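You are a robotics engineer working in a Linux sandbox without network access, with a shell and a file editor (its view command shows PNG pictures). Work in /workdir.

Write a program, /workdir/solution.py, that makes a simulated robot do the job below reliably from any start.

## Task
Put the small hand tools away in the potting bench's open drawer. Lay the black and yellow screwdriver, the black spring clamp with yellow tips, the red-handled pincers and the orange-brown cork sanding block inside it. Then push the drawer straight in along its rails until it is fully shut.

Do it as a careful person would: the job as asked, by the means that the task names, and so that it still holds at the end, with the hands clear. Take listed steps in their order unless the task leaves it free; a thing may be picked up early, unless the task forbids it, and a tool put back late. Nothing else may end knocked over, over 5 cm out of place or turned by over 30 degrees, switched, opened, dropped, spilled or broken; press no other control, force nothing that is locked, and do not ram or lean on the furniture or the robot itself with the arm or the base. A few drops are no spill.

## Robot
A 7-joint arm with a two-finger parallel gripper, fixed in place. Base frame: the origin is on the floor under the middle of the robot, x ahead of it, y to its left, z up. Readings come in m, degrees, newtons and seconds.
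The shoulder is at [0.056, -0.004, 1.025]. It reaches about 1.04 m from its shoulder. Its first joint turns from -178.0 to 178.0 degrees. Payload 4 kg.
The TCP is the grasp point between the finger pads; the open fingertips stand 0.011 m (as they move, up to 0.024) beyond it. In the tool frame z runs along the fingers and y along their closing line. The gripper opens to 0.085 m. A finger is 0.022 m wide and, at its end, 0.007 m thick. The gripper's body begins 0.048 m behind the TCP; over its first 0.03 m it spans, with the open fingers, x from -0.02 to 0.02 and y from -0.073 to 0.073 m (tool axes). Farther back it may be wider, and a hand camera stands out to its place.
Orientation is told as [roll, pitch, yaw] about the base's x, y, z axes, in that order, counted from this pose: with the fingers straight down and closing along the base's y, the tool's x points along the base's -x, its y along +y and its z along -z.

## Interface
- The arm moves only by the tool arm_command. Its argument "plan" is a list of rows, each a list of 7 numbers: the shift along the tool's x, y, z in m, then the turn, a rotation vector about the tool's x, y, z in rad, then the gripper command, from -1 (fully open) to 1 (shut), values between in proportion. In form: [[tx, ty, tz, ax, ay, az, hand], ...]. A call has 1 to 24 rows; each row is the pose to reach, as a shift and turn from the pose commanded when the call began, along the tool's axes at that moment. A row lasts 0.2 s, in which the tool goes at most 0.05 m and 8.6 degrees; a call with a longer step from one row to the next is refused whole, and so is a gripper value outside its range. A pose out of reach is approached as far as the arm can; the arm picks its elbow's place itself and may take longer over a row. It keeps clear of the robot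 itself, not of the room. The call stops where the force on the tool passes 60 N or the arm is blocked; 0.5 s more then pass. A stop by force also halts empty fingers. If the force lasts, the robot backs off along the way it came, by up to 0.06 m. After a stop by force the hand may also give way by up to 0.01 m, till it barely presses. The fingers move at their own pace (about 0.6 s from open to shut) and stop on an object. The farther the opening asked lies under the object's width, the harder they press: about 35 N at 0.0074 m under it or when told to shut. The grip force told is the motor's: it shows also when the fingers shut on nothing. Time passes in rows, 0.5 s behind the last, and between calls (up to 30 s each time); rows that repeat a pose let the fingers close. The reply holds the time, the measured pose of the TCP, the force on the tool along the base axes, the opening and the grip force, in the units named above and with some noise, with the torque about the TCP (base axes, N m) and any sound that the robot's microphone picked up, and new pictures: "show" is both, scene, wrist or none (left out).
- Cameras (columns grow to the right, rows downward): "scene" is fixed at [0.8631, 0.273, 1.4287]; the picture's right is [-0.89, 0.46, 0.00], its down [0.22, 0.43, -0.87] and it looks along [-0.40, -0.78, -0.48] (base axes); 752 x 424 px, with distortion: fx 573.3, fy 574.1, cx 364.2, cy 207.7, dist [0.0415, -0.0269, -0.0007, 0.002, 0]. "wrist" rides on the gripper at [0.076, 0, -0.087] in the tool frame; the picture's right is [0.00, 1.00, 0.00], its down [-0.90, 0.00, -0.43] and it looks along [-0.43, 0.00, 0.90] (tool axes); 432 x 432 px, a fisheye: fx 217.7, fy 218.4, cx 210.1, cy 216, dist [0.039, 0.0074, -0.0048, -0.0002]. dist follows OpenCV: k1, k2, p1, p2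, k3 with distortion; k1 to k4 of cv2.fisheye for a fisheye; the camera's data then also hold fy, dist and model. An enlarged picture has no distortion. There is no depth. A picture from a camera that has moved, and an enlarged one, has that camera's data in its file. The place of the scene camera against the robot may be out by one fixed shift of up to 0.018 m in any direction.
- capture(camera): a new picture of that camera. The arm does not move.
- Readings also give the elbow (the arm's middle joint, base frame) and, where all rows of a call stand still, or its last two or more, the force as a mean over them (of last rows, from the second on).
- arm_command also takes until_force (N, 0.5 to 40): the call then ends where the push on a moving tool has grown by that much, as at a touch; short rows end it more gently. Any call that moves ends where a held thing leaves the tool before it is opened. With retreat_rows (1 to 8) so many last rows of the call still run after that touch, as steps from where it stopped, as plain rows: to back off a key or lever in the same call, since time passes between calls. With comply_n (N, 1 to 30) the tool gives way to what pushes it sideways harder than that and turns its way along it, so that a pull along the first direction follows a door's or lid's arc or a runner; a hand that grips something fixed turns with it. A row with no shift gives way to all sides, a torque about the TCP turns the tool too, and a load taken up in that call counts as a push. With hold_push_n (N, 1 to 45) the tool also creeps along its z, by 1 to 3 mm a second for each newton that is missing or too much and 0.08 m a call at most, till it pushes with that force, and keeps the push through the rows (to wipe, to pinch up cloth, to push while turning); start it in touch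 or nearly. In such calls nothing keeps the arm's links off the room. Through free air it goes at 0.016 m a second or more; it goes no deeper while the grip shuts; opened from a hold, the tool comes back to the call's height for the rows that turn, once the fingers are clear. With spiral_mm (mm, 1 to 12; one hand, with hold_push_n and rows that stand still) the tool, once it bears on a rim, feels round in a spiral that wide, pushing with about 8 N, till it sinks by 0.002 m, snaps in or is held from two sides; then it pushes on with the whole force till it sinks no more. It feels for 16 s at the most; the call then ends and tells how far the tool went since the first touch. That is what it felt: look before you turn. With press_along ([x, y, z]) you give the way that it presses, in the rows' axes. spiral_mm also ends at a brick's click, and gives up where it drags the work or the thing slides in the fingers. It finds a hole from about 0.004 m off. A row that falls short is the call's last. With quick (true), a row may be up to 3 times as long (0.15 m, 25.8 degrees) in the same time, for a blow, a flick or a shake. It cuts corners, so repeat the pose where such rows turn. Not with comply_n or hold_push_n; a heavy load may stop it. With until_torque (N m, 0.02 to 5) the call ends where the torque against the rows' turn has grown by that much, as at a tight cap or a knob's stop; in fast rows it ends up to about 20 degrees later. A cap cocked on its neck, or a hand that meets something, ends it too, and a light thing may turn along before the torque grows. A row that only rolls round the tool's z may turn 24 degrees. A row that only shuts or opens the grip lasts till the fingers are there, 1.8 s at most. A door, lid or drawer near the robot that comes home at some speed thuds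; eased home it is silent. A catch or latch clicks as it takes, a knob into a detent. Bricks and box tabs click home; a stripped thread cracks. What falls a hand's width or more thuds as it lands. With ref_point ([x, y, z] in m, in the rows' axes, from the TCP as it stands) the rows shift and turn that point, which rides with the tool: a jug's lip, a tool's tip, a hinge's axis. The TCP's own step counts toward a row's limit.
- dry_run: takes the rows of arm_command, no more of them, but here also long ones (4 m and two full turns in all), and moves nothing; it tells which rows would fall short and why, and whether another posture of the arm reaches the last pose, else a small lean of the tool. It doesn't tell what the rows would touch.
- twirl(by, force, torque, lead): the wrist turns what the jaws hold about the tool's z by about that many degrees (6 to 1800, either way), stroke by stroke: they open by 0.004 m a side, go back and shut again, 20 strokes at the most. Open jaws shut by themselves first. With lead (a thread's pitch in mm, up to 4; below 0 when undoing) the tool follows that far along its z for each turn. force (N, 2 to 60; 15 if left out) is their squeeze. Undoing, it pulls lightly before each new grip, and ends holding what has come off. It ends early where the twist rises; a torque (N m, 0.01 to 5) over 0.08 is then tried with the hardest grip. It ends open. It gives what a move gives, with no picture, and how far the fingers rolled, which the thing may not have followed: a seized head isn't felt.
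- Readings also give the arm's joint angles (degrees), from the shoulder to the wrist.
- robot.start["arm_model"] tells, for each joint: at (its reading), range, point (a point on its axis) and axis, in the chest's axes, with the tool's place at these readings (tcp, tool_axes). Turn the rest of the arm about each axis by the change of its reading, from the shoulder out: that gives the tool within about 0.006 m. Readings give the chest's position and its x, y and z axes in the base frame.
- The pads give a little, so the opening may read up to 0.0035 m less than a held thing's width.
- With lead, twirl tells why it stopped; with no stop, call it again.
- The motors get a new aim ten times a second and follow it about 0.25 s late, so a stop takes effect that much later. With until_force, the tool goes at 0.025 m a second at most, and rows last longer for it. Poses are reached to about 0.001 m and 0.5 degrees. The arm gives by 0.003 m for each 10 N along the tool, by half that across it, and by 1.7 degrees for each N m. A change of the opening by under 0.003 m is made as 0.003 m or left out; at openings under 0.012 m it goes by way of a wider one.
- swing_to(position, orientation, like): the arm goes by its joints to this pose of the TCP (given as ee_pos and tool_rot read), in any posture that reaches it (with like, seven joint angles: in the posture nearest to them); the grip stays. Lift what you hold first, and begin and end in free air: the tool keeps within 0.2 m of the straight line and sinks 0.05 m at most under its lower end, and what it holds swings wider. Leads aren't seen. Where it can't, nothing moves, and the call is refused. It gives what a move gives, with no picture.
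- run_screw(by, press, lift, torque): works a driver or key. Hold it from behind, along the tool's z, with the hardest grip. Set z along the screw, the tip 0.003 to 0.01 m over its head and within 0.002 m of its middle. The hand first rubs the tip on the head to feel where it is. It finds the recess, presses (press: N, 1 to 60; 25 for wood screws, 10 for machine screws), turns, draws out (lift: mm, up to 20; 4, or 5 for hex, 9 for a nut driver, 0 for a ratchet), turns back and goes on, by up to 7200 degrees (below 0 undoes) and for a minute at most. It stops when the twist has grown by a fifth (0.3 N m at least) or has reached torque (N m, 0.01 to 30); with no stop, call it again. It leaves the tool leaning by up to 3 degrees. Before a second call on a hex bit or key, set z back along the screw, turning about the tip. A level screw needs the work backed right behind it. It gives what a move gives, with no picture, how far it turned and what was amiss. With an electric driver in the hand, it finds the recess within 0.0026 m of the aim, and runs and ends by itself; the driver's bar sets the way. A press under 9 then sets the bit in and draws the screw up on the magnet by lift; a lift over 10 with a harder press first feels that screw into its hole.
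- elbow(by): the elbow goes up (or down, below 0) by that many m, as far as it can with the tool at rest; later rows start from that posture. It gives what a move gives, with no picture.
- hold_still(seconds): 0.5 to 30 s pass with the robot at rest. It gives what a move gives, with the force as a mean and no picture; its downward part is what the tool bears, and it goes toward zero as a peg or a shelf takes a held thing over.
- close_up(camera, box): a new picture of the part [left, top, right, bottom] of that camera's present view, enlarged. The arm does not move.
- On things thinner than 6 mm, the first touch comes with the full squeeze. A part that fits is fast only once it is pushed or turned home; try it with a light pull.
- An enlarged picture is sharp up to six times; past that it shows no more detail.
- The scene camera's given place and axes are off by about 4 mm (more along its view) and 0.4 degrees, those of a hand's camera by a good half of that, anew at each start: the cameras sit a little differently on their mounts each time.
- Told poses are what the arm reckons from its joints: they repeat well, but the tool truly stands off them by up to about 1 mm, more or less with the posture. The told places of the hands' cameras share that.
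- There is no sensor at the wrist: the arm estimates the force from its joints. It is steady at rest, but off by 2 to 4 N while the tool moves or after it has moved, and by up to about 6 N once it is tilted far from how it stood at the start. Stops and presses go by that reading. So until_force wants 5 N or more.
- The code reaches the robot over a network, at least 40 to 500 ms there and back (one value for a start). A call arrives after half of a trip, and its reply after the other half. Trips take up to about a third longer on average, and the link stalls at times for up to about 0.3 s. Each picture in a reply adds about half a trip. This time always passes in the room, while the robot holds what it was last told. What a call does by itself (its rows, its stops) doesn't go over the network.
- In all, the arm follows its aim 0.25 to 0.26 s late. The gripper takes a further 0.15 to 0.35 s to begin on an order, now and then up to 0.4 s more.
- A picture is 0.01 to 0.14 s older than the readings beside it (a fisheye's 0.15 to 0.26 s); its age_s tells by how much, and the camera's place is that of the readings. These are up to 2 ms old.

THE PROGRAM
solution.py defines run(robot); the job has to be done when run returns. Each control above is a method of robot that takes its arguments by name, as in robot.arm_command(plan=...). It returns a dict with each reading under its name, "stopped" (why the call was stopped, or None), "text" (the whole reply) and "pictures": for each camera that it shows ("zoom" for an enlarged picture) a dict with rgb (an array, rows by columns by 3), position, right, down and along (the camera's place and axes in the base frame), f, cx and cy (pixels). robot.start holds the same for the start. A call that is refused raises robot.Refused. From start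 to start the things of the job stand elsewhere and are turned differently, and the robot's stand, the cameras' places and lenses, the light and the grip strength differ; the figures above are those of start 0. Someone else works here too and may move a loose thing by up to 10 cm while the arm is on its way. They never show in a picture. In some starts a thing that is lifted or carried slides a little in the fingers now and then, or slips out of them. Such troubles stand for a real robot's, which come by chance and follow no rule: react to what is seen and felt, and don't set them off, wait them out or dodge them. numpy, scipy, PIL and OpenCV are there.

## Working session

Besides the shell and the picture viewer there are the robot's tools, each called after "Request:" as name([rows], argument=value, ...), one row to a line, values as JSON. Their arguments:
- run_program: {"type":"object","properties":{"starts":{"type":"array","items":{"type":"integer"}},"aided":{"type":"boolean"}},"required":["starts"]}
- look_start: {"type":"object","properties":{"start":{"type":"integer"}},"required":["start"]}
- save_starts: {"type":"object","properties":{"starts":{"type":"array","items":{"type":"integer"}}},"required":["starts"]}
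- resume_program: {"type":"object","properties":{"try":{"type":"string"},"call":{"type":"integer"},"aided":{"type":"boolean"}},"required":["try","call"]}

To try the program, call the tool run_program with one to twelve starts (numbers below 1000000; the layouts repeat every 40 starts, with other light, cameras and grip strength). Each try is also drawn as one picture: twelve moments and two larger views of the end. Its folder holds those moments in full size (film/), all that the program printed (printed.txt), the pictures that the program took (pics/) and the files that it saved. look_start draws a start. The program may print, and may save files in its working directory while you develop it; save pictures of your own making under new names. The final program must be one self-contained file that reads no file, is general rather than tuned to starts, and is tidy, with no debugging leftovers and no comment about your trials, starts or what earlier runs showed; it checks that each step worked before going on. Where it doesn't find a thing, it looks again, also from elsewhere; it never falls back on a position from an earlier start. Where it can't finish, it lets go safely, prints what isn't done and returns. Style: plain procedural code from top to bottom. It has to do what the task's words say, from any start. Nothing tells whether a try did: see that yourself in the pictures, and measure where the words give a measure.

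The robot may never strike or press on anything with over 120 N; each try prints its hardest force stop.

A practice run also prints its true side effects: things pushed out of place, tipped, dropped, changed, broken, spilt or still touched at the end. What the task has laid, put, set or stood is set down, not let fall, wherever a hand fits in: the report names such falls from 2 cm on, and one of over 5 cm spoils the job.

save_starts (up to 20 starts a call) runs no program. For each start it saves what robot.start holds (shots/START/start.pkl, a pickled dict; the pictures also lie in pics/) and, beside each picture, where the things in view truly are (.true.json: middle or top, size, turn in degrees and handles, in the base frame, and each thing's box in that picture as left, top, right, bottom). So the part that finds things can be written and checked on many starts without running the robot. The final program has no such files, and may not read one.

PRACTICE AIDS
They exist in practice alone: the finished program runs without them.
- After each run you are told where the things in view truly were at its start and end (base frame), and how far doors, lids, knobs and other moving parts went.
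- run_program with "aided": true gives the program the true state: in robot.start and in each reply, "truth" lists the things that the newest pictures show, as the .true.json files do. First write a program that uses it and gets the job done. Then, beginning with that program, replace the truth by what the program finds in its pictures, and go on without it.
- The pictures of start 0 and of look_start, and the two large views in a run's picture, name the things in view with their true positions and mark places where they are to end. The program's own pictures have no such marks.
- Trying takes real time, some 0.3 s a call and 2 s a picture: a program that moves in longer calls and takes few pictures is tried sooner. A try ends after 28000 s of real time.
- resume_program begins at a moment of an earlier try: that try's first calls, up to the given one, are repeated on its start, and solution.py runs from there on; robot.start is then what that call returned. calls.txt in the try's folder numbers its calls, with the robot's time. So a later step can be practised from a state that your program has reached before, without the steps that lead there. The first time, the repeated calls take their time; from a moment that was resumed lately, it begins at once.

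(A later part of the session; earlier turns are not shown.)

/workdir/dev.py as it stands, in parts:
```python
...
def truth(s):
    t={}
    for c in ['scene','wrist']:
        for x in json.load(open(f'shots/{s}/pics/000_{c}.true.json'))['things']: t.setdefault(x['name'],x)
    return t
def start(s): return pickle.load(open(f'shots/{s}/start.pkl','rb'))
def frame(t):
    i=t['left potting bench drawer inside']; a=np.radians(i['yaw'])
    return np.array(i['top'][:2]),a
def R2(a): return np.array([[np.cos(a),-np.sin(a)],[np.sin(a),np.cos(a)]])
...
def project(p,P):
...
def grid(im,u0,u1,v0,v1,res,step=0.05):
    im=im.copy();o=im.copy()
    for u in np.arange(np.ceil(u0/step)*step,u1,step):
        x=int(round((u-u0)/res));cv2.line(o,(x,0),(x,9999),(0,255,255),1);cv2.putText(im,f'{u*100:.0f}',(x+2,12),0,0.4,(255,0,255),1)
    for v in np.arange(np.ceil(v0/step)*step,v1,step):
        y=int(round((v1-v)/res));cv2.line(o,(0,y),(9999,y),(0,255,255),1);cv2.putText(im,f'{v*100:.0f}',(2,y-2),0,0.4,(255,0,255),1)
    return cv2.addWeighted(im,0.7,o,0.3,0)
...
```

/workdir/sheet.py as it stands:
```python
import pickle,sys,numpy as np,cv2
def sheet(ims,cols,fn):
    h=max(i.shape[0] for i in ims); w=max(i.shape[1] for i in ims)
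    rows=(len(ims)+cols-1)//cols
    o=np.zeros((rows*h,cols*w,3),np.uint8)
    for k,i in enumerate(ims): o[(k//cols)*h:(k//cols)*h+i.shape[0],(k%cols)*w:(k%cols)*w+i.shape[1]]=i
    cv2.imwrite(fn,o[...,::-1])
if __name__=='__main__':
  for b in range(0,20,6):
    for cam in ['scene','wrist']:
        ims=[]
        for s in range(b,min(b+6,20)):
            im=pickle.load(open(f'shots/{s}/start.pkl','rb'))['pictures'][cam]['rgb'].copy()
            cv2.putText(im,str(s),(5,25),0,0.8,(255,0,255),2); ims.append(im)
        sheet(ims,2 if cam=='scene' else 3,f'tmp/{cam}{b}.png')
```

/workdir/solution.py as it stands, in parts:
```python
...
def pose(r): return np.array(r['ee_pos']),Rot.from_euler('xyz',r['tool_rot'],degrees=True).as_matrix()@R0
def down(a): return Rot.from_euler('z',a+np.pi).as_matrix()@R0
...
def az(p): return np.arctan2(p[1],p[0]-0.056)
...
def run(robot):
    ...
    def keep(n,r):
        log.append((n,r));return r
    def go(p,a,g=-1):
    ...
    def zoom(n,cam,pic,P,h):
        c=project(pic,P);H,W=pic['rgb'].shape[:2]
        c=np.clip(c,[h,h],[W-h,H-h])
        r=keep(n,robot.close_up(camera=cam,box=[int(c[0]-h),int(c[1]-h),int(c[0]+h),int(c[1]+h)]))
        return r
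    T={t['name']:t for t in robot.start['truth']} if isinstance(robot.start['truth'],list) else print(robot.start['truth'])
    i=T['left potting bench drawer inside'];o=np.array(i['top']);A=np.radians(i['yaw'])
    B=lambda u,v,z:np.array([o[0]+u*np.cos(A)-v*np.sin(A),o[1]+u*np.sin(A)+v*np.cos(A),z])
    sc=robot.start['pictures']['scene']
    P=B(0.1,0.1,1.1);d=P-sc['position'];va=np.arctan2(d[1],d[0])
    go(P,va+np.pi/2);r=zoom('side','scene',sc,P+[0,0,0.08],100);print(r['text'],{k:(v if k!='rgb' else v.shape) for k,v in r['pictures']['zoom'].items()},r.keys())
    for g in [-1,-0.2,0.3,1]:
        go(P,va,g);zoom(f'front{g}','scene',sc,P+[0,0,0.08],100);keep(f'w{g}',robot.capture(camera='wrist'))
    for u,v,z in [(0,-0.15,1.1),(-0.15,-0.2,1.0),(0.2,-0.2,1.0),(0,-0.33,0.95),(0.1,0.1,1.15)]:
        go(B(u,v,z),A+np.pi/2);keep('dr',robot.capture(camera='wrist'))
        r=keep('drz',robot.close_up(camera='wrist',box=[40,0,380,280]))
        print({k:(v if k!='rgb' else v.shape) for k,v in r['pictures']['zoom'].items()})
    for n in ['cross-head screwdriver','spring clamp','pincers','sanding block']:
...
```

View /workdir/tmp/a.png

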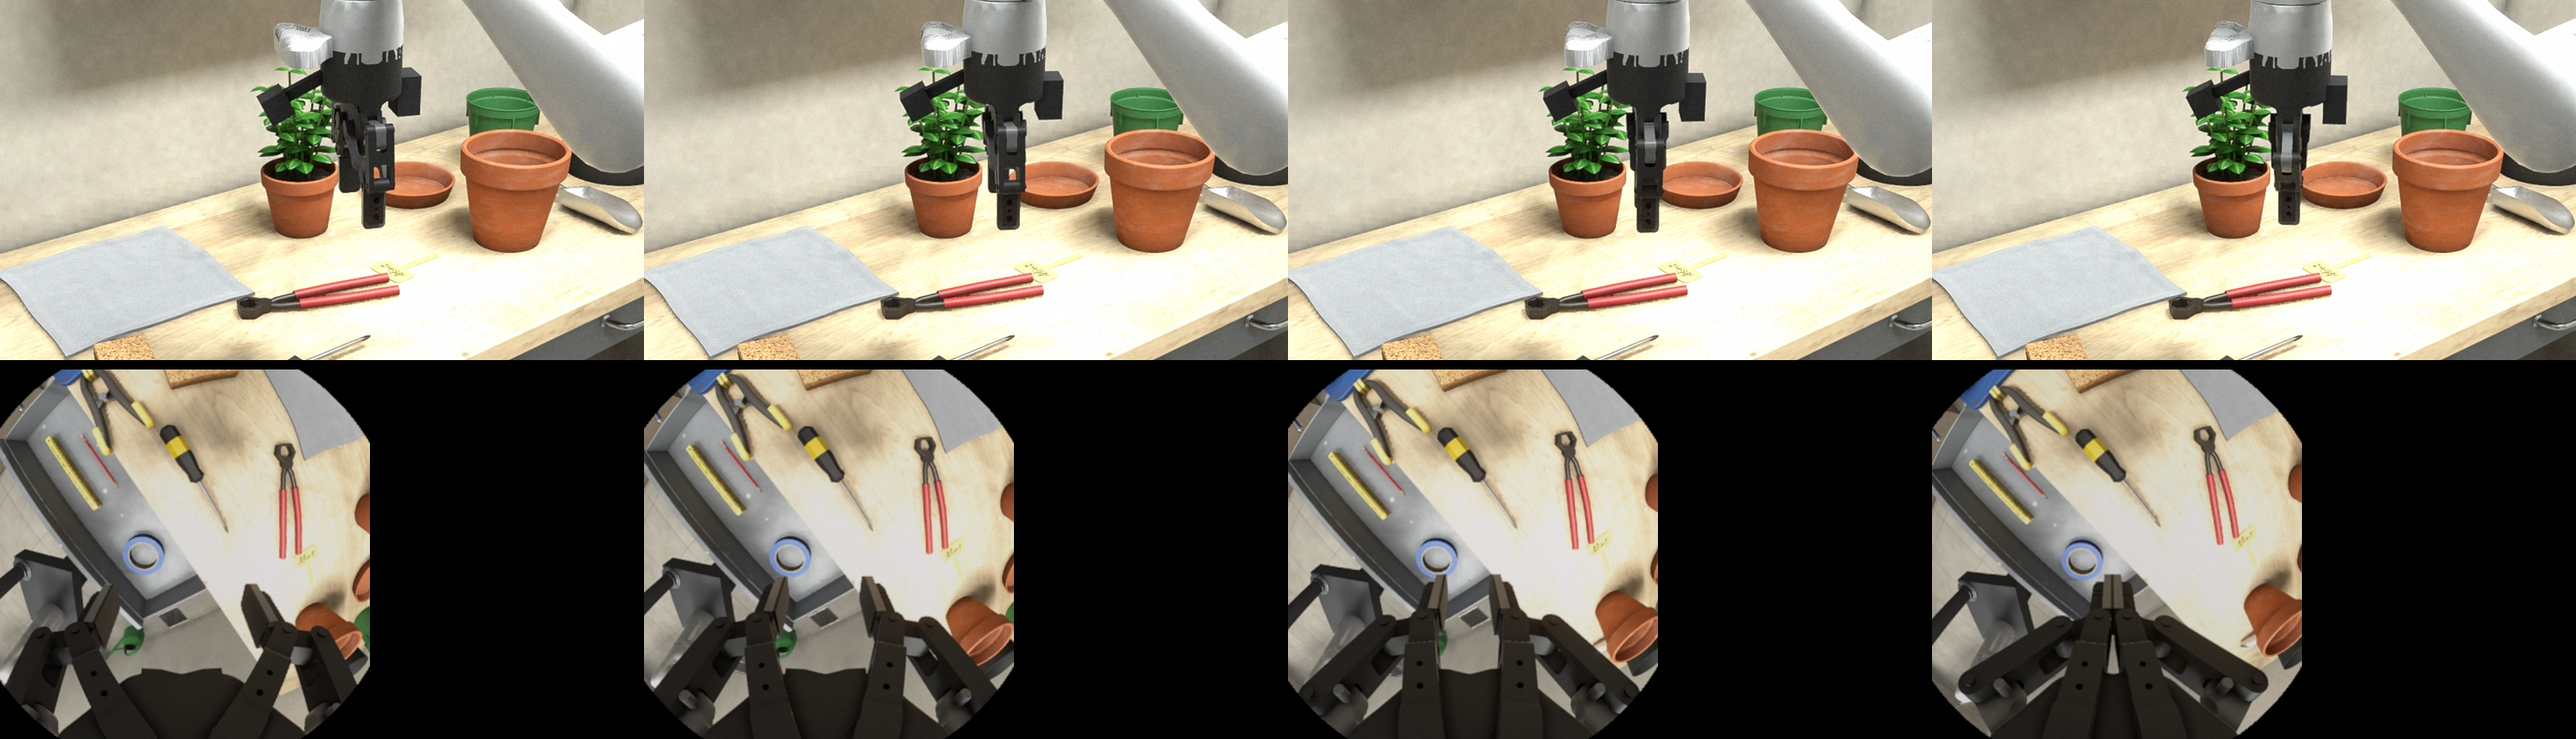

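View /workdir/tmp/b.png

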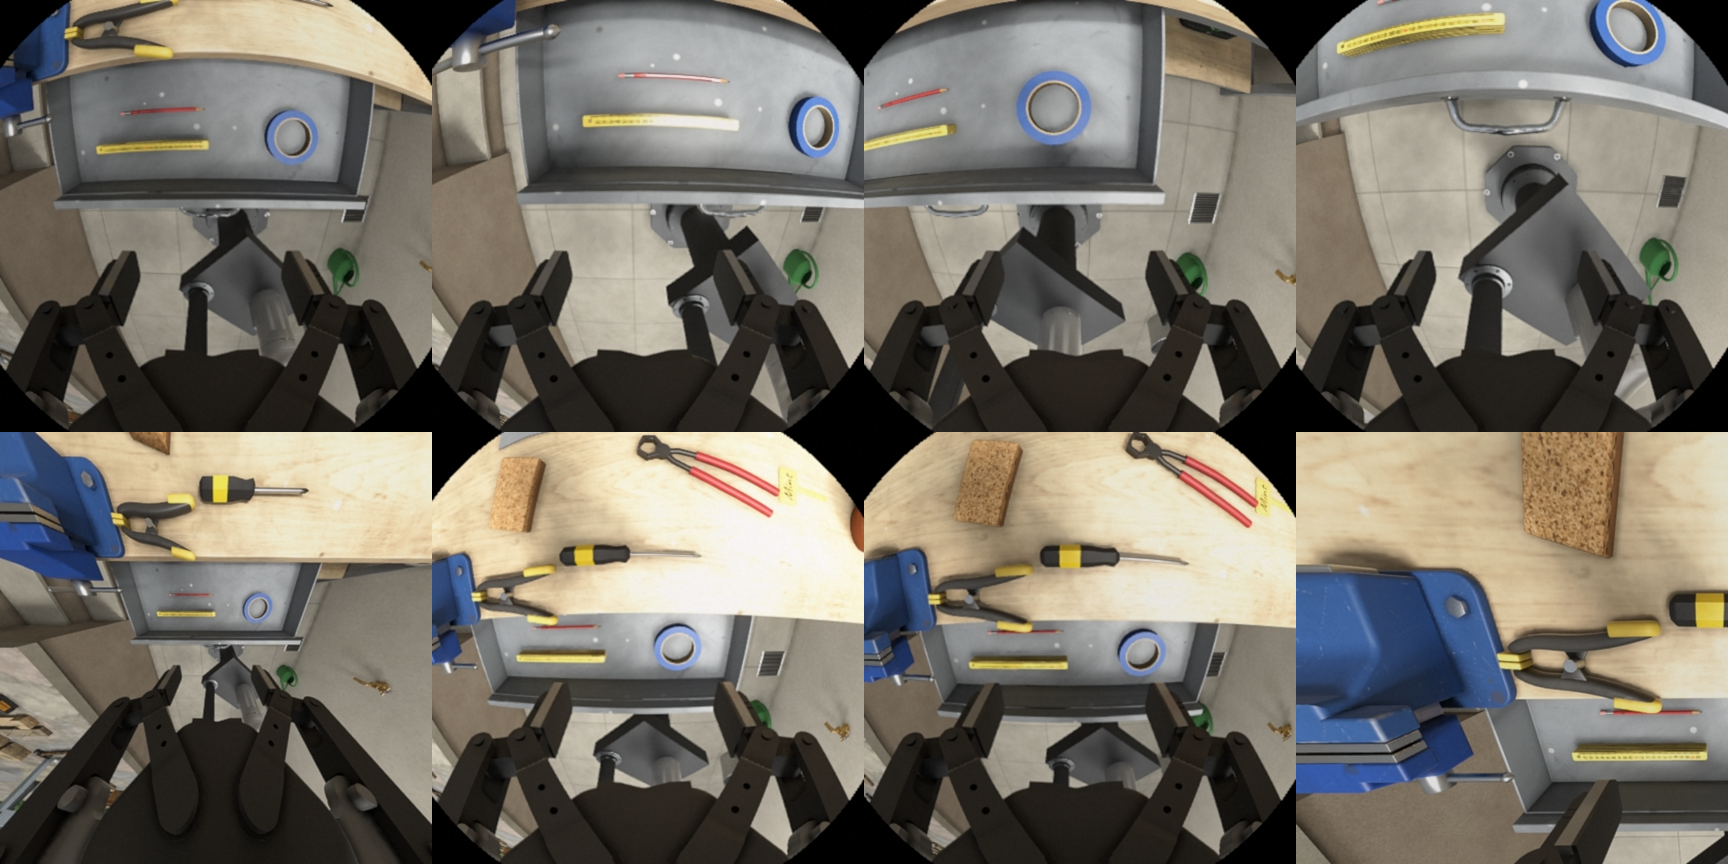

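```bash
cd /workdir; python3 - <<'E'
s=open('solution.py').read()
s=s[:s.index("    P=B(0.1,0.1,1.1)")]
s+='''
    def goR(p,Q,g=-1):
        p0,R=pose(S['r']);p=np.array(p);rv=Rot.from_matrix(R.T@Q).as_rotvec()
        n=int(max(np.linalg.norm(p-p0)/0.04,np.linalg.norm(rv)/0.13,1))+1
        ts=list(np.linspace(0,1,n+1)[1:])+[1,1]
        r=robot.arm_command(plan=[[*(R.T@(p-p0)*t),*(rv*t),g] for t in ts])
        S['r']=r;print(np.round(p,4),r['ee_pos'],r['tool_rot'],r['joint angles'],r['stopped'],r['ft_force'],r['gripper_width'],r['clock'])
        log.append(('pose',r))
    P=B(-0.02,-0.1,1.08);d=P-sc['position'];va=np.arctan2(d[1],d[0]);d=P+[0,0,0.09]-sc['position'];d/=np.linalg.norm(d)
    z=np.array([0,0,-1.]);z-=d*(z@d);z/=np.linalg.norm(z)
    go(P,va+np.pi/2)
    goR(P,np.c_[np.cross(d,z),d,z]);zoom('side','scene',sc,P-z*0.09,90)
    for g in [-1,-0.4,0.3,1]:
        goR(P,np.c_[d,np.cross(z,d),z],g);zoom(f'front{g}','scene',sc,P-z*0.09,90)
    go(B(0,-0.1,1.08),A+np.pi/2)
    for n in ['spring clamp','sanding block','cross-head screwdriver','pincers']:
        c=np.array(T[n]['centre']);a=az(c);e=np.array([np.cos(a),np.sin(a),0])
        Q=down(a)@Rot.from_euler('y',40,degrees=True).as_matrix()
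        for off in [[0,0,0.22],-e*0.16+[0,0,0.19]]:
            cam=c+off
            goR(cam-Q@[0.076,0,-0.087],Q);w=keep(n,robot.capture(camera='wrist'))['pictures']['wrist']
            zoom(n+'z','wrist',w,c,100 if n in['pincers','cross-head screwdriver'] else 80)
    go(B(0,-0.2,1.05),A+np.pi/2)
    for u,v,z,t in [(-0.12,-0.2,0.95,45),(0.3,-0.2,0.95,45),(0.0,-0.12,1.0,25)]:
        goR(B(u,v,z),down(A+np.pi/2)@Rot.from_euler('y',t,degrees=True).as_matrix());keep('dr',robot.capture(camera='wrist'))
    print(robot.dry_run(plan=[[0.1,0,0,0,0,0,-1],[0.5,0,0,0,0,0,-1]]))
    print(robot.dry_run(plan=[[0.1,0,0,0,0,0,-1],[0.1,0,0,0,0,2.0,-1]]))
    print(robot.dry_run(plan=[[0.1,0,0,0,0,1.5,-1],[0.1,0,0,0,0,3.0,-1],[0.1,0,0,0,0,4.0,-1]]))
    pickle.dump(log,open('log.pkl','wb'))
'''
open('solution.py','w').write(s)
E
```

```text
(no output)
```

Request:
run_program(starts=[3], aided=true)

```text
start 3: the program crashed; ended at 15 s after 12 calls; force stops 0; side effects: none; picture: runs/004_start3/film.png
truly, at the start (base frame, m): cross-head screwdriver middle [0.466, 0.551, 0.893], turned -45.0 degrees; left potting bench drawer inside top [0.342, 0.524, 0.727], turned -45.0 degrees; spring clamp middle [0.279, 0.638, 0.892], turned 130.0 degrees; pincers middle [0.633, 0.559, 0.887], turned 117.0 degrees; sanding block middle [0.422, 0.742, 0.895], turned 30.0 degrees; left potting bench drawer middle [0.273, 0.455, 0.759], slid to 0.3 (shut 0.0, open 0.385); masking tape middle [0.385, 0.327, 0.739], turned -45.0 degrees
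truly, at the end (base frame, m): cross-head screwdriver middle [0.466, 0.551, 0.893], turned -45.0 degrees; left potting bench drawer inside top [0.342, 0.524, 0.727], turned -45.0 degrees; spring clamp middle [0.279, 0.638, 0.892], turned 130.0 degrees; pincers middle [0.633, 0.559, 0.887], turned 117.0 degrees; sanding block middle [0.422, 0.742, 0.895], turned 30.0 degrees; left potting bench drawer middle [0.273, 0.455, 0.759], slid to 0.3 (shut 0.0, open 0.385); vice screw bar middle [0.098, 0.691, 0.926], turned to 0.0 degrees (shut 0.0, open 200.0); vice jaw middle [0.15, 0.744, 0.95], slid to 0.0 (shut 0.0, open 0.08); folding rule middle [0.166, 0.518, 0.744], turned -45.0 degrees; pencil middle [0.23, 0.554, 0.731], turned -45.0 degrees; masking tape middle [0.385, 0.327, 0.739], turned -45.0 degrees; pincers handle middle [0.649, 0.561, 0.887], turned to 0.0 degrees (shut 0.0, open 35.0)
truly, parts that move: left potting bench drawer slides from 0 (shut) to 385 (open) mm: 300 at the start, 300 to 300 on the way, 300 at the end; vice screw bar turns from 0 (shut) to 200 (open) degrees: 0 at the start, 0 to 0 on the way, 0 at the end; vice jaw slides from 0 (shut) to 80 (open) mm: 0 at the start, 0 to 0 on the way, 0 at the end; pincers handle turns from 0 (shut) to 35 (open) degrees: 0 at the start, 0 to 0 on the way, 0 at the end
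[0.2571 0.4674 1.08  ] [0.2576, 0.4673, 1.0794] [-0.2, 0.0, -82.5] [68.2, 27.4, 2.4, 64.4, -1.3, 88.4, 31.5] None [0.1, 0.7, -0.4] 0.0851 3.4
[0.2571 0.4674 1.08  ] [0.2568, 0.4674, 1.0804] [-24.2, 0.0, -83.2] [55.9, 39.3, -0.4, 48.6, -18.9, 107.5, 37.3] None [1.6, 0.5, 0.0] 0.0851 5.3
[0.2571 0.4674 1.08  ] [0.2574, 0.468, 1.08] [0.1, -24.7, -172.7] [63.5, 40.1, 18.8, 48.2, -29.4, 111.0, -46.0] None [0.2, 0.3, 0.5] 0.0851 9.1
[0.2571 0.4674 1.08  ] [0.2564, 0.4668, 1.0797] [0.1, -24.7, -172.7] [63.6, 39.9, 18.8, 48.7, -29.3, 110.8, -45.9] None [-0.2, 1.1, -0.3] 0.06 10.8
[0.2571 0.4674 1.08  ] [0.2574, 0.4679, 1.0807] [0.0, -24.6, -173.2] [63.5, 39.9, 18.8, 48.4, -29.5, 110.8, -46.3] None [-0.6, 0.5, -0.4] 0.0304 12.4
[0.2571 0.4674 1.08  ] [0.2574, 0.4679, 1.0795] [0.0, -24.6, -172.7] [63.5, 40.1, 18.7, 48.3, -29.4, 110.9, -45.9] None [0.3, 0.4, -0.5] 0.0 14.1
Traceback (most recent call last):
  File "solution.py", line 53, in run
    go(B(0,-0.1,1.08),A+np.pi/2)
    ~~^^^^^^^^^^^^^^^^^^^^^^^^^^
  File "solution.py", line 27, in go
    r=robot.arm_command(plan=[[*(R.T@(q-p0)),*Rot.from_matrix(R.T@Q).as_rotvec(),g] for q,Q in way[i:i+24]])
Refused: row 1 steps farther than a row can; nothing moved
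```

```bash
cd /workdir; sed -i 's/    go(B(0,-0.1,1.08),A+np.pi\/2)/    goR(B(0,-0.1,1.08),down(A+np.pi\/2))/; s/    go(B(0,-0.2,1.05),A+np.pi\/2)/    goR(B(0,-0.2,1.05),down(A+np.pi\/2))/' solution.py; sed -i 's/for off in \[\[0,0,0.22\],-e\*0.16+\[0,0,0.19\]\]/for off in [[0,0,0.25],-e*0.16+[0,0,0.22]]/' solution.py; python3 -c "
from solution import *
print(down(0)@Rot.from_euler('y',40,degrees=True).as_matrix())"
```

```text
[[ 7.66044443e-01 -1.22464680e-16  6.42787610e-01]
 [-9.38133875e-17 -1.00000000e+00 -7.87187789e-17]
 [ 6.42787610e-01  0.00000000e+00 -7.66044443e-01]]
```

Request:
run_program(starts=[3], aided=true)

```text
start 3: the program ran to its end; ended at 53 s after 46 calls; force stops 0; side effects: none; picture: runs/005_start3/film.png
truly, at the start (base frame, m): cross-head screwdriver middle [0.466, 0.551, 0.893], turned -45.0 degrees; left potting bench drawer inside top [0.342, 0.524, 0.727], turned -45.0 degrees; spring clamp middle [0.279, 0.638, 0.892], turned 130.0 degrees; pincers middle [0.633, 0.559, 0.887], turned 117.0 degrees; sanding block middle [0.422, 0.742, 0.895], turned 30.0 degrees; left potting bench drawer middle [0.273, 0.455, 0.759], slid to 0.3 (shut 0.0, open 0.385); masking tape middle [0.385, 0.327, 0.739], turned -45.0 degrees
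truly, at the end (base frame, m): cross-head screwdriver middle [0.466, 0.551, 0.893], turned -45.0 degrees; left potting bench drawer inside top [0.342, 0.524, 0.727], turned -45.0 degrees; spring clamp middle [0.279, 0.638, 0.892], turned 130.0 degrees; pincers middle [0.633, 0.559, 0.887], turned 117.0 degrees; sanding block middle [0.422, 0.742, 0.895], turned 30.0 degrees; left potting bench drawer middle [0.273, 0.455, 0.759], slid to 0.3 (shut 0.0, open 0.385); folding rule middle [0.166, 0.518, 0.744], turned -45.0 degrees; pencil middle [0.23, 0.554, 0.731], turned -45.0 degrees; vice screw bar middle [0.098, 0.691, 0.926], turned to 0.0 degrees (shut 0.0, open 200.0); masking tape middle [0.385, 0.327, 0.739], turned -45.0 degrees; vice jaw middle [0.15, 0.744, 0.95], slid to 0.0 (shut 0.0, open 0.08); pincers handle middle [0.649, 0.561, 0.887], turned to 0.0 degrees (shut 0.0, open 35.0)
truly, parts that move: left potting bench drawer slides from 0 (shut) to 385 (open) mm: 300 at the start, 300 to 300 on the way, 300 at the end; vice screw bar turns from 0 (shut) to 200 (open) degrees: 0 at the start, 0 to 0 on the way, 0 at the end; vice jaw slides from 0 (shut) to 80 (open) mm: 0 at the start, 0 to 0 on the way, 0 at the end; pincers handle turns from 0 (shut) to 35 (open) degrees: 0 at the start, 0 to 0 on the way, 0 at the end
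incers handle', 'centre': [0.649, 0.561, 0.887], 'handles': [[0.678, 0.518, 0.887]], 'moves': 'turns', 'axis': [0.0, 0.0, 1.0], 'pivot': [0.603, 0.626, 0.887], 'now': 0.0, 'shut_open': [0.0, 35.0]}], 'pictures': {}}
{'stopped': None, 'text': "would fall short: row 2, 3 (row 2: the arm would meet the robot's body; short by 0.0 m and 5.0 degrees; another posture of the arm reaches the last pose)", 'would fall short': "row 2, 3 (row 2: the arm would meet the robot's body; short by 0.0 m and 5.0 degrees; another posture of the arm reaches the last pose)", 'truth': [{'name': 'cross-head screwdriver', 'centre': [0.466, 0.551, 0.893], 'size': [0.2, 0.029, 0.025], 'yaw': -45.0, 'tilt': 1, 'foot_top_z': [0.879, 0.906]}, {'name': 'left potting bench drawer inside', 'top': [0.342, 0.524, 0.727], 'size': [0.618, 0.412], 'yaw': -45.0}, {'name': 'spring clamp', 'centre': [0.279, 0.638, 0.892], 'size': [0.152, 0.043, 0.023], 'yaw': 130.0, 'tilt': 2, 'foot_top_z': [0.879, 0.906], 'handles': [[0.319, 0.624, 0.891]]}, {'name': 'pincers', 'centre': [0.633, 0.559, 0.887], 'size': [0.214, 0.045, 0.015], 'yaw': 117.0, 'tilt': 0, 'foot_top_z': [0.879, 0.895]}, {'name': 'sanding block', 'centre': [0.422, 0.742, 0.895], 'size': [0.11, 0.062, 0.03], 'yaw': 30.0, 'tilt': 0, 'foot_top_z': [0.88, 0.91]}, {'name': 'left potting bench drawer', 'centre': [0.273, 0.455, 0.759], 'handles': [[0.152, 0.334, 0.778]], 'moves': 'slides', 'axis': [-0.71, -0.71, 0.0], 'now': 0.3, 'shut_open': [0.0, 0.385]}, {'name': 'folding rule', 'centre': [0.166, 0.518, 0.744], 'size': [0.235, 0.017, 0.034], 'yaw': -45.0, 'tilt': 0, 'foot_top_z': [0.727, 0.761]}, {'name': 'pencil', 'centre': [0.23, 0.554, 0.731], 'size': [0.172, 0.008, 0.008], 'yaw': -45.0, 'tilt': 0, 'foot_top_z': [0.727, 0.735]}, {'name': 'vice screw bar',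 'centre': [0.098, 0.691, 0.926], 'handles': [[0.096, 0.69, 0.926]], 'moves': 'turns', 'axis': [-0.71, -0.71, 0.0], 'pivot': [0.109, 0.703, 0.926], 'now': 0.0, 'shut_open': [0.0, 200.0]}, {'name': 'masking tape', 'centre': [0.385, 0.327, 0.739], 'size': [0.112, 0.112, 0.025], 'yaw': -45.0, 'tilt': 0, 'foot_top_z': [0.727, 0.752]}, {'name': 'vice jaw', 'centre': [0.15, 0.744, 0.95], 'moves': 'slides', 'axis': [-0.71, -0.71, 0.0], 'now': 0.0, 'shut_open': [0.0, 0.08]}, {'name': 'pincers handle', 'centre': [0.649, 0.561, 0.887], 'handles': [[0.678, 0.518, 0.887]], 'moves': 'turns', 'axis': [0.0, 0.0, 1.0], 'pivot': [0.603, 0.626, 0.887], 'now': 0.0, 'shut_open': [0.0, 35.0]}], 'pictures': {}}
```

```bash
cd /workdir; cut -c1-260 runs/005_start3/printed.txt | tail -n +7; cat >> dev.py <<'E'
def plane(p,o,e1,e2,u0,u1,v0,v1,res):
    u,v=np.meshgrid(np.arange(u0,u1,res),np.arange(v1,v0,-res))
    m=project(p,np.asarray(o)+u[...,None]*e1+v[...,None]*e2).astype(np.float32)
    return cv2.remap(p['rgb'],m[...,0],m[...,1],cv2.INTER_CUBIC)
E
python3 - <<'E'
from dev import *
from solution import pose
L=pickle.load(open('runs/005_start3/log.pkl','rb'))
ims=[];t=truth(3);ims2=[]
for n,r in L:
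    if n=='pose': p,R=pose(r);continue
    P=list(r['pictures'].values())[0]
    if n=='side' or n.startswith('front'):
        a=(-0.1,0.12,-0.04,0.25,0.0007)
        ims.append(grid(plane(P,p,R[:,0 if n=='side' else 1],-R[:,2],*a),*a,0.02))
    elif n[-1]=='z':
        x=t[n[:-1]];y=np.radians(x['yaw']);a=(-0.12,0.12,-0.05,0.09 if 'clamp' in n else 0.05,0.00033)
        ims2.append(grid(plane(P,x['centre'],np.array([np.cos(y),np.sin(y),0]),np.array([-np.sin(y),np.cos(y),0])*(-1 if 'clamp' in n else 1),*a),*a,0.02))
sheet(ims,5,'tmp/a.png')
cv2.imwrite('tmp/b.png',np.vstack([np.hstack(ims2[i:i+2]) for i in range(0,8,2)])[...,::-1])
E
```

```text
[0.2713 0.4533 1.08  ] [0.2721, 0.4535, 1.0807] [-0.2, 0.1, -135.0] [73.6, 26.3, 15.6, 66.5, -7.1, 88.0, -14.3] None [-0.2, 0.9, -0.4] 0.0847 16.8
[0.2782 0.6358 1.0265] [0.278, 0.6348, 1.0259] [0.2, 39.9, -109.2] [75.4, 26.7, 6.4, 89.2, -6.7, 24.4, 5.1] None [1.3, 1.6, 0.0] 0.0847 19.2
[0.2254 0.4848 0.9965] [0.2253, 0.485, 0.9962] [-0.4, 39.9, -109.5] [74.6, 10.2, 4.2, 120.5, -5.8, 9.3, 5.2] None [1.0, 1.1, 0.0] 0.0847 21.7
[0.421  0.7399 1.0295] [0.4202, 0.7402, 1.0309] [0.5, 40.2, -115.7] [67.3, 47.8, 8.4, 49.7, -8.8, 42.8, 4.5] None [0.1, 1.9, -0.1] 0.0847 24.9
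[0.3502 0.5964 0.9995] [0.3499, 0.5971, 0.9995] [0.0, 40.1, -116.5] [68.3, 27.5, 6.1, 93.6, -7.8, 19.0, 6.0] None [0.7, 1.2, 0.4] 0.0847 27.4
[0.4646 0.5492 1.0275] [0.465, 0.5493, 1.027] [-0.4, 39.8, -126.7] [59.3, 28.1, 9.2, 86.7, -11.7, 26.0, 9.4] None [0.5, 2.5, -0.1] 0.0847 29.6
[0.3691 0.4208 0.9975] [0.3691, 0.4208, 0.9973] [0.2, 40.1, -126.7] [61.6, 11.2, 9.1, 119.2, -9.2, 9.7, 8.4] None [-0.6, 1.0, -2.1] 0.0847 32.0
[0.6314 0.5574 1.0215] [0.6313, 0.5575, 1.0212] [-0.2, 39.7, -135.8] [49.3, 44.2, 11.7, 58.5, -13.8, 38.5, 8.1] None [0.2, 2.4, -0.6] 0.0847 35.1
[0.5164 0.4461 0.9915] [0.5159, 0.4463, 0.9911] [0.1, 40.4, -136.1] [50.8, 25.1, 8.8, 99.8, -13.0, 15.3, 11.0] None [0.7, 3.4, 0.2] 0.0847 37.5
[0.2006 0.3826 1.05  ] [0.2006, 0.3824, 1.0501] [0.1, -0.1, -134.9] [80.9, 14.1, 14.6, 89.7, -3.5, 76.8, -20.9] None [1.3, 1.0, -0.9] 0.0847 40.8
[0.1157 0.4674 0.95  ] [0.116, 0.4675, 0.9497] [0.1, 45.1, -135.0] [69.1, 29.3, -51.8, 122.6, 85.4, 63.7, -130.4] None [0.9, 1.8, -2.3] 0.0847 47.0
[0.4127 0.1704 0.95  ] [0.2471, 0.3373, 0.9508] [0.2, 45.0, -134.9] [22.7, 12.8, -64.8, 144.9, 104.9, 38.8, -132.7] None [0.1, 2.9, -1.1] 0.0847 49.6
[0.2571 0.4391 1.    ] [0.2574, 0.4396, 0.9993] [-0.2, 24.8, -135.0] [22.1, 29.1, -73.0, 105.8, 55.5, 57.5, -71.9] None [1.8, 1.0, -0.4] 0.0847 52.1
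{'stopped': None, 'text': 'would fall short: row 2 (row 2: joint 4 at its end (1 is at the shoulder); short by 0.188 m and 0.0 degrees; no clear posture reaches the last pose from here)', 'would fall short': 'row 2 (row 2: joint 4 at its end (1 is at the shoul
{'stopped': None, 'text': 'every row is in reach', 'every row is in reach': '', 'truth': [{'name': 'cross-head screwdriver', 'centre': [0.466, 0.551, 0.893], 'size': [0.2, 0.029, 0.025], 'yaw': -45.0, 'tilt': 1, 'foot_top_z': [0.879, 0.906]}, {'name': 'left po
{'stopped': None, 'text': "would fall short: row 2, 3 (row 2: the arm would meet the robot's body; short by 0.0 m and 5.0 degrees; another posture of the arm reaches the last pose)", 'would fall short': "row 2, 3 (row 2: the arm would meet the robot's body; sh
```

View /workdir/tmp/a.png

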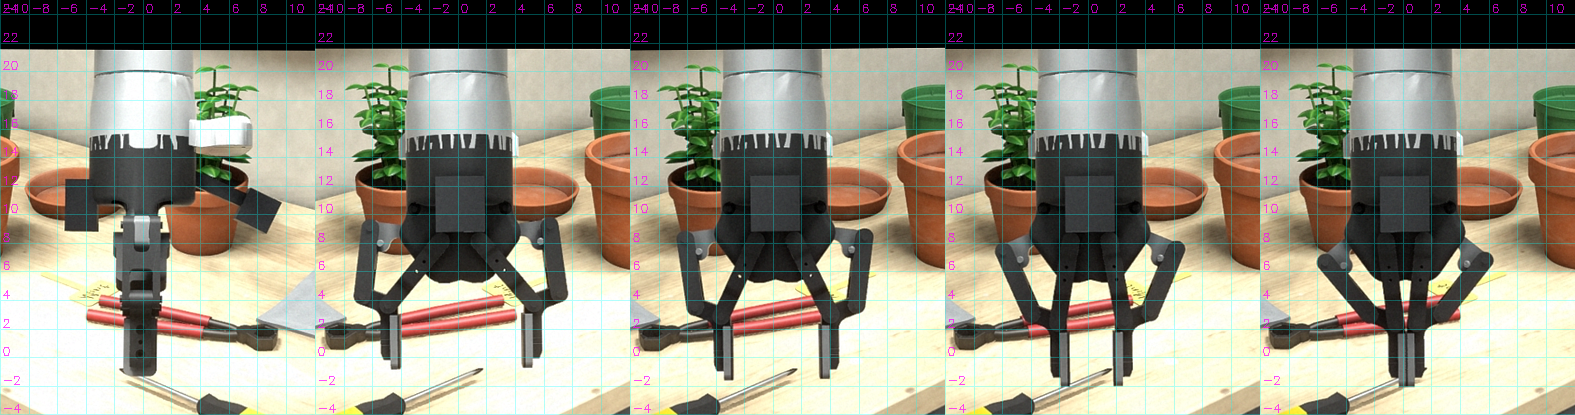

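View /workdir/tmp/b.png

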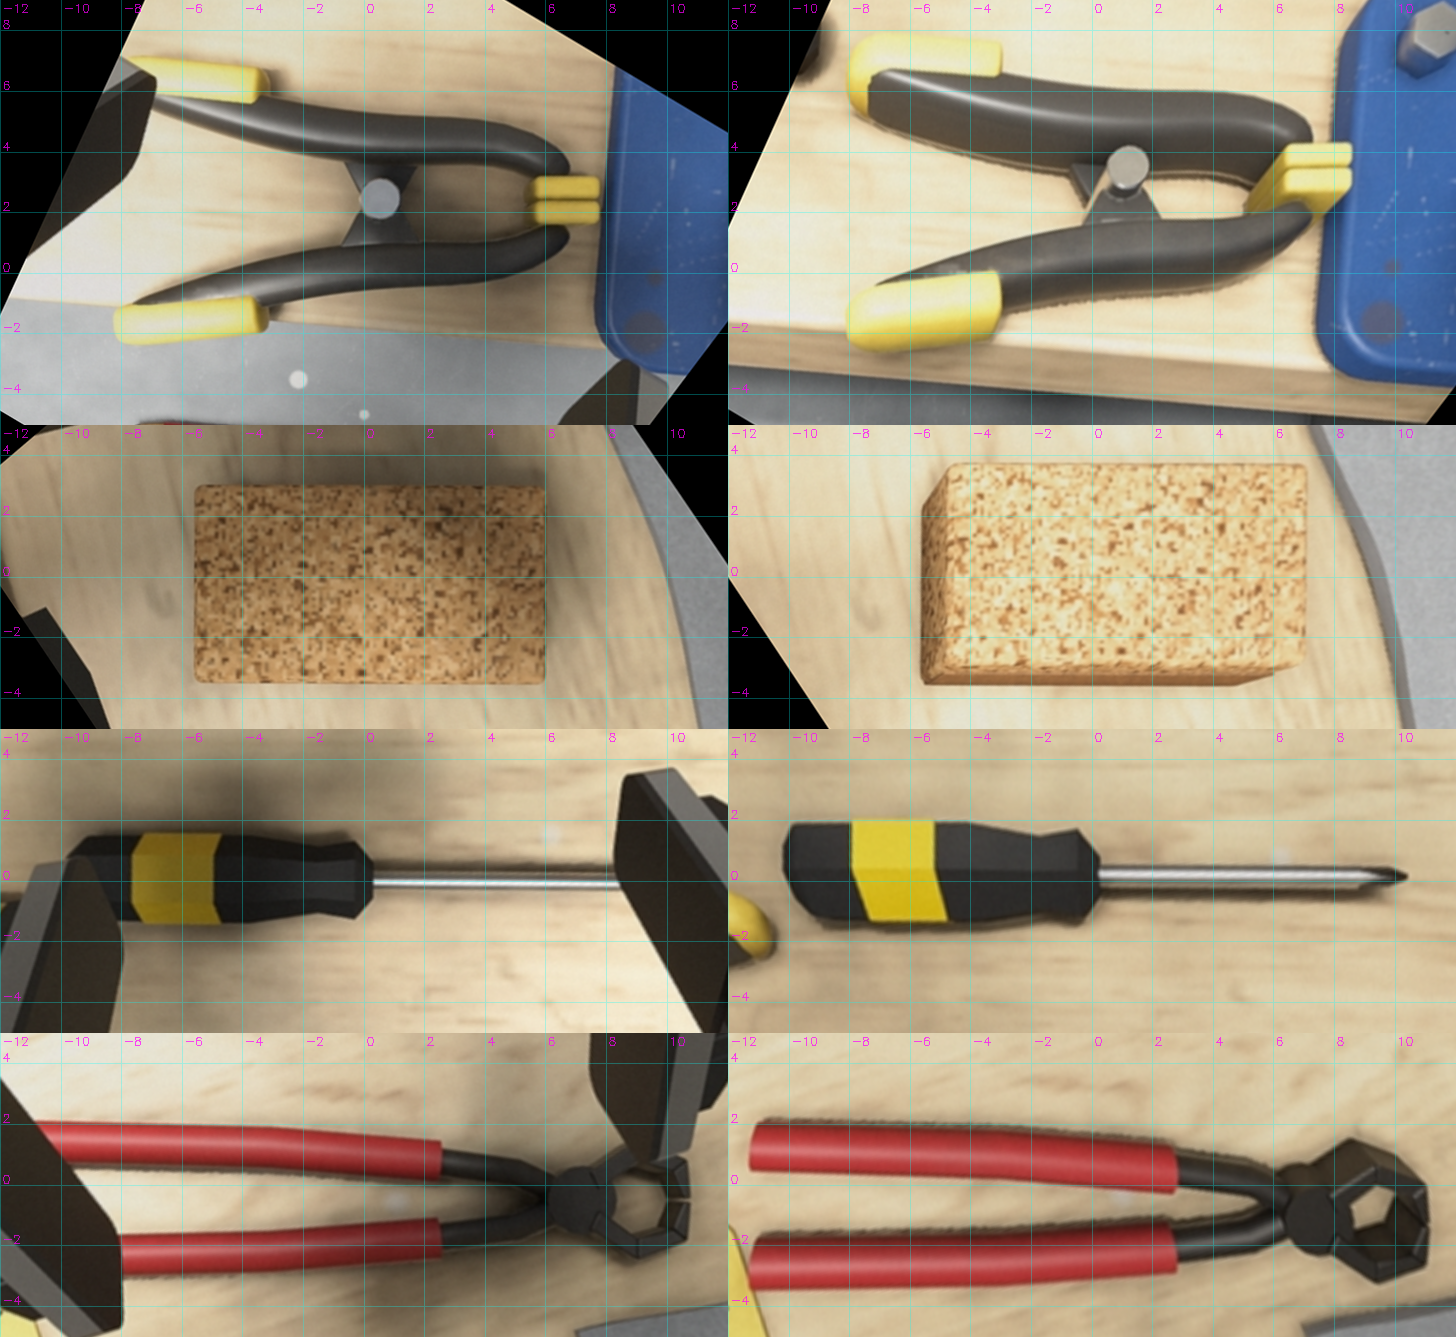

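```bash
cd /workdir; cat >> dev.py <<'E'
def inbench(p,fr):
    M=np.eye(3);M[:2,:2]=R2(fr[1]);q=dict(p)
    q['position']=(np.asarray(p['position'])-np.r_[fr[0],0])@M
    for k in ['right','down','along']: q[k]=np.asarray(p[k])@M
    return q
def wire(im,p,b,sc=1,col=(255,0,0)):
    import itertools
    C=np.array(list(itertools.product(b[0:2],b[2:4],b[4:6])))
    for i in range(8):
        for j in [1,2,4]:
            if not i&j:
                q=(project(p,np.linspace(C[i],C[i|j],30))+0.5)*sc-0.5
                cv2.polylines(im,[np.round(q*8).astype(np.int32)],False,col,1,cv2.LINE_AA,3)
E
cat > tmp/m.py <<'E'
from dev import *
from scipy.ndimage import map_coordinates as mc, maximum_filter
fr=frame(truth(3));W=[]
for f in ['003','005']:
    for n,r in pickle.load(open(f'runs/{f}_start3/log.pkl','rb')):
        if 'wrist' in r['pictures']: W.append(inbench(r['pictures']['wrist'],fr))
print(len(W))
def scan(axis,span,rng,zr,views):
    a,z=np.meshgrid(np.arange(*rng,0.0005),np.arange(zr[1],zr[0],-0.0005));acc=0
    for p in views:
        g=np.log(p['rgb'].astype(float).mean(2)+10);s=0
        for t in np.linspace(*span,15):
            P=np.dstack([a*0+t,a,z] if axis==0 else [a,a*0+t,z]);m=project(p,P)
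            s=s+mc(g,[m[...,1],m[...,0]],order=1)
        gr=np.hypot(*np.gradient(s/15));acc=acc+np.minimum(gr/ (np.percentile(gr,98)+1e-4),1)
    im=np.repeat((acc/acc.max()*255).astype(np.uint8)[...,None],3,2)
    return grid(im,*rng,*zr,0.0005,0.02)
V=[W[i] for i in [3,4,5,6,7,8,10,14,18,21,22,23]]
ims=[scan(0,(0.08,0.2),(-0.3,-0.12),(0.7,0.9),V),scan(0,(0.0,0.1),(-0.05,0.13),(0.72,0.92),V),scan(1,(-0.18,-0.06),(0.22,0.4),(0.7,0.9),V),scan(1,(-0.18,-0.08),(-0.4,-0.22),(0.7,0.9),V)]
sheet(ims,4,'tmp/a.png')
boxes=[(-0.379,-0.203,0.02,0.16,0.88,0.895),(-0.357,-0.225,-0.005,0.085,0.93,1.0),(-0.335,-0.247,-0.04,0.165,0.88,0.96),(-0.375,-0.207,-0.062,-0.046,0.918,0.934),(0.44,0.6,0.14,0.30,0.88,1.02),(0.2,0.4,0.34,0.54,0.88,1.14)]
ims=[]
for s in [0,3,5,13,17,7]:
    p=inbench(start(s)['pictures']['scene'],frame(truth(s)));c=np.array([-0.29,0.05,0.94] if s!=7 else [0.4,0.33,1.0]);sc=np.linalg.norm(p['position']-c)/p['f']*(1100 if s!=7 else 600)
    im=cv2.resize(p['rgb'],None,fx=sc,fy=sc,interpolation=cv2.INTER_CUBIC)
    for b,col in zip(boxes,[(255,0,0),(0,255,0),(255,255,0),(255,0,255),(0,0,255),(0,0,255)]): wire(im,p,b,sc,col)
    ims.append(cv2.getRectSubPix(im,(360,290),tuple(project(p,c)*sc)))
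sheet(ims,3,'tmp/b.png')
E
PYTHONPATH=. python3 tmp/m.py
```

```text
Traceback (most recent call last):
  File "/workdir/tmp/m.py", line 1, in <module>
    from dev import *
  File "/workdir/dev.py", line 1, in <module>
    import pickle,json,numpy as np,cv2
ModuleNotFoundError: No module named 'cv2'
```

View /workdir/tmp/a.png

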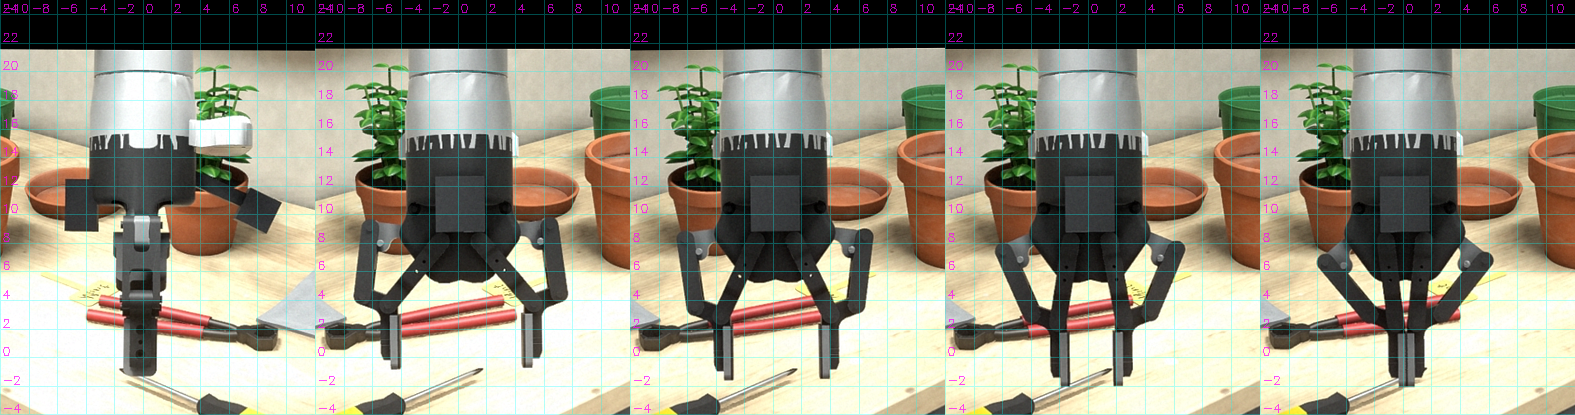

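View /workdir/tmp/b.png

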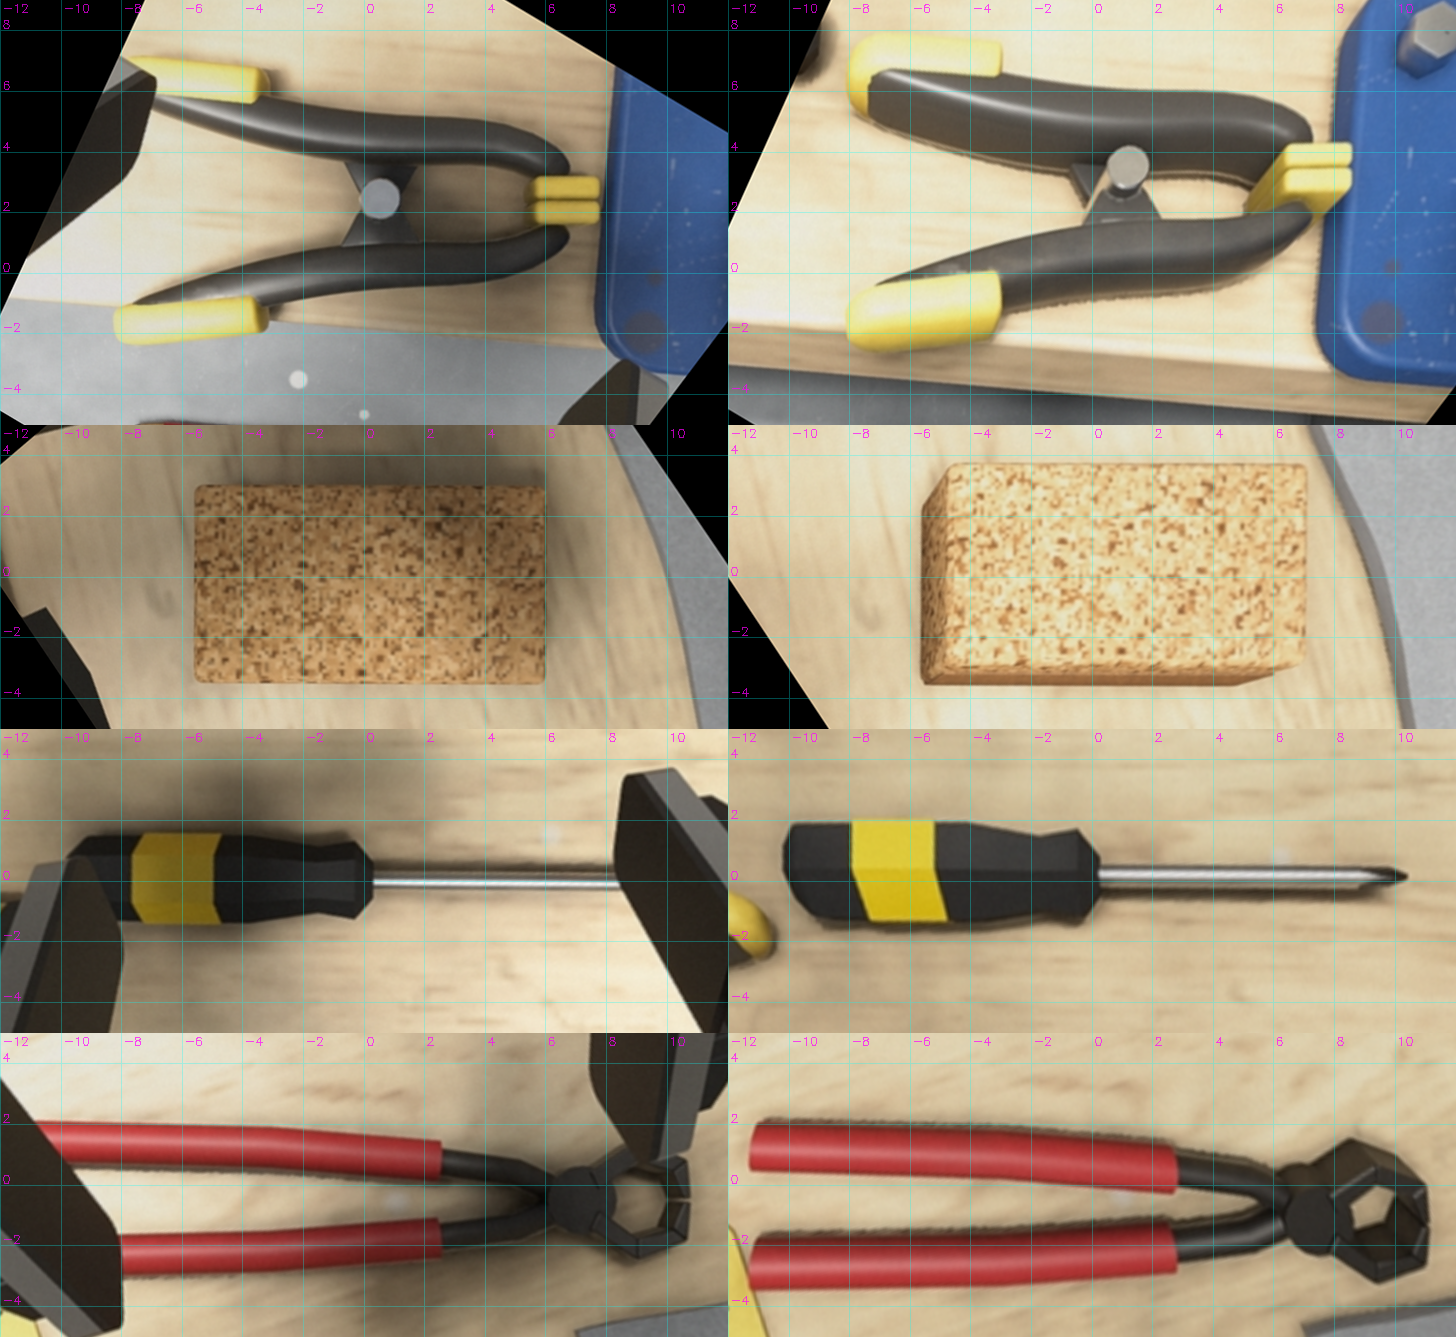

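```bash
cd /workdir; rm tmp/a.png tmp/b.png; python3 - < tmp/m.py
```

```text
24
```

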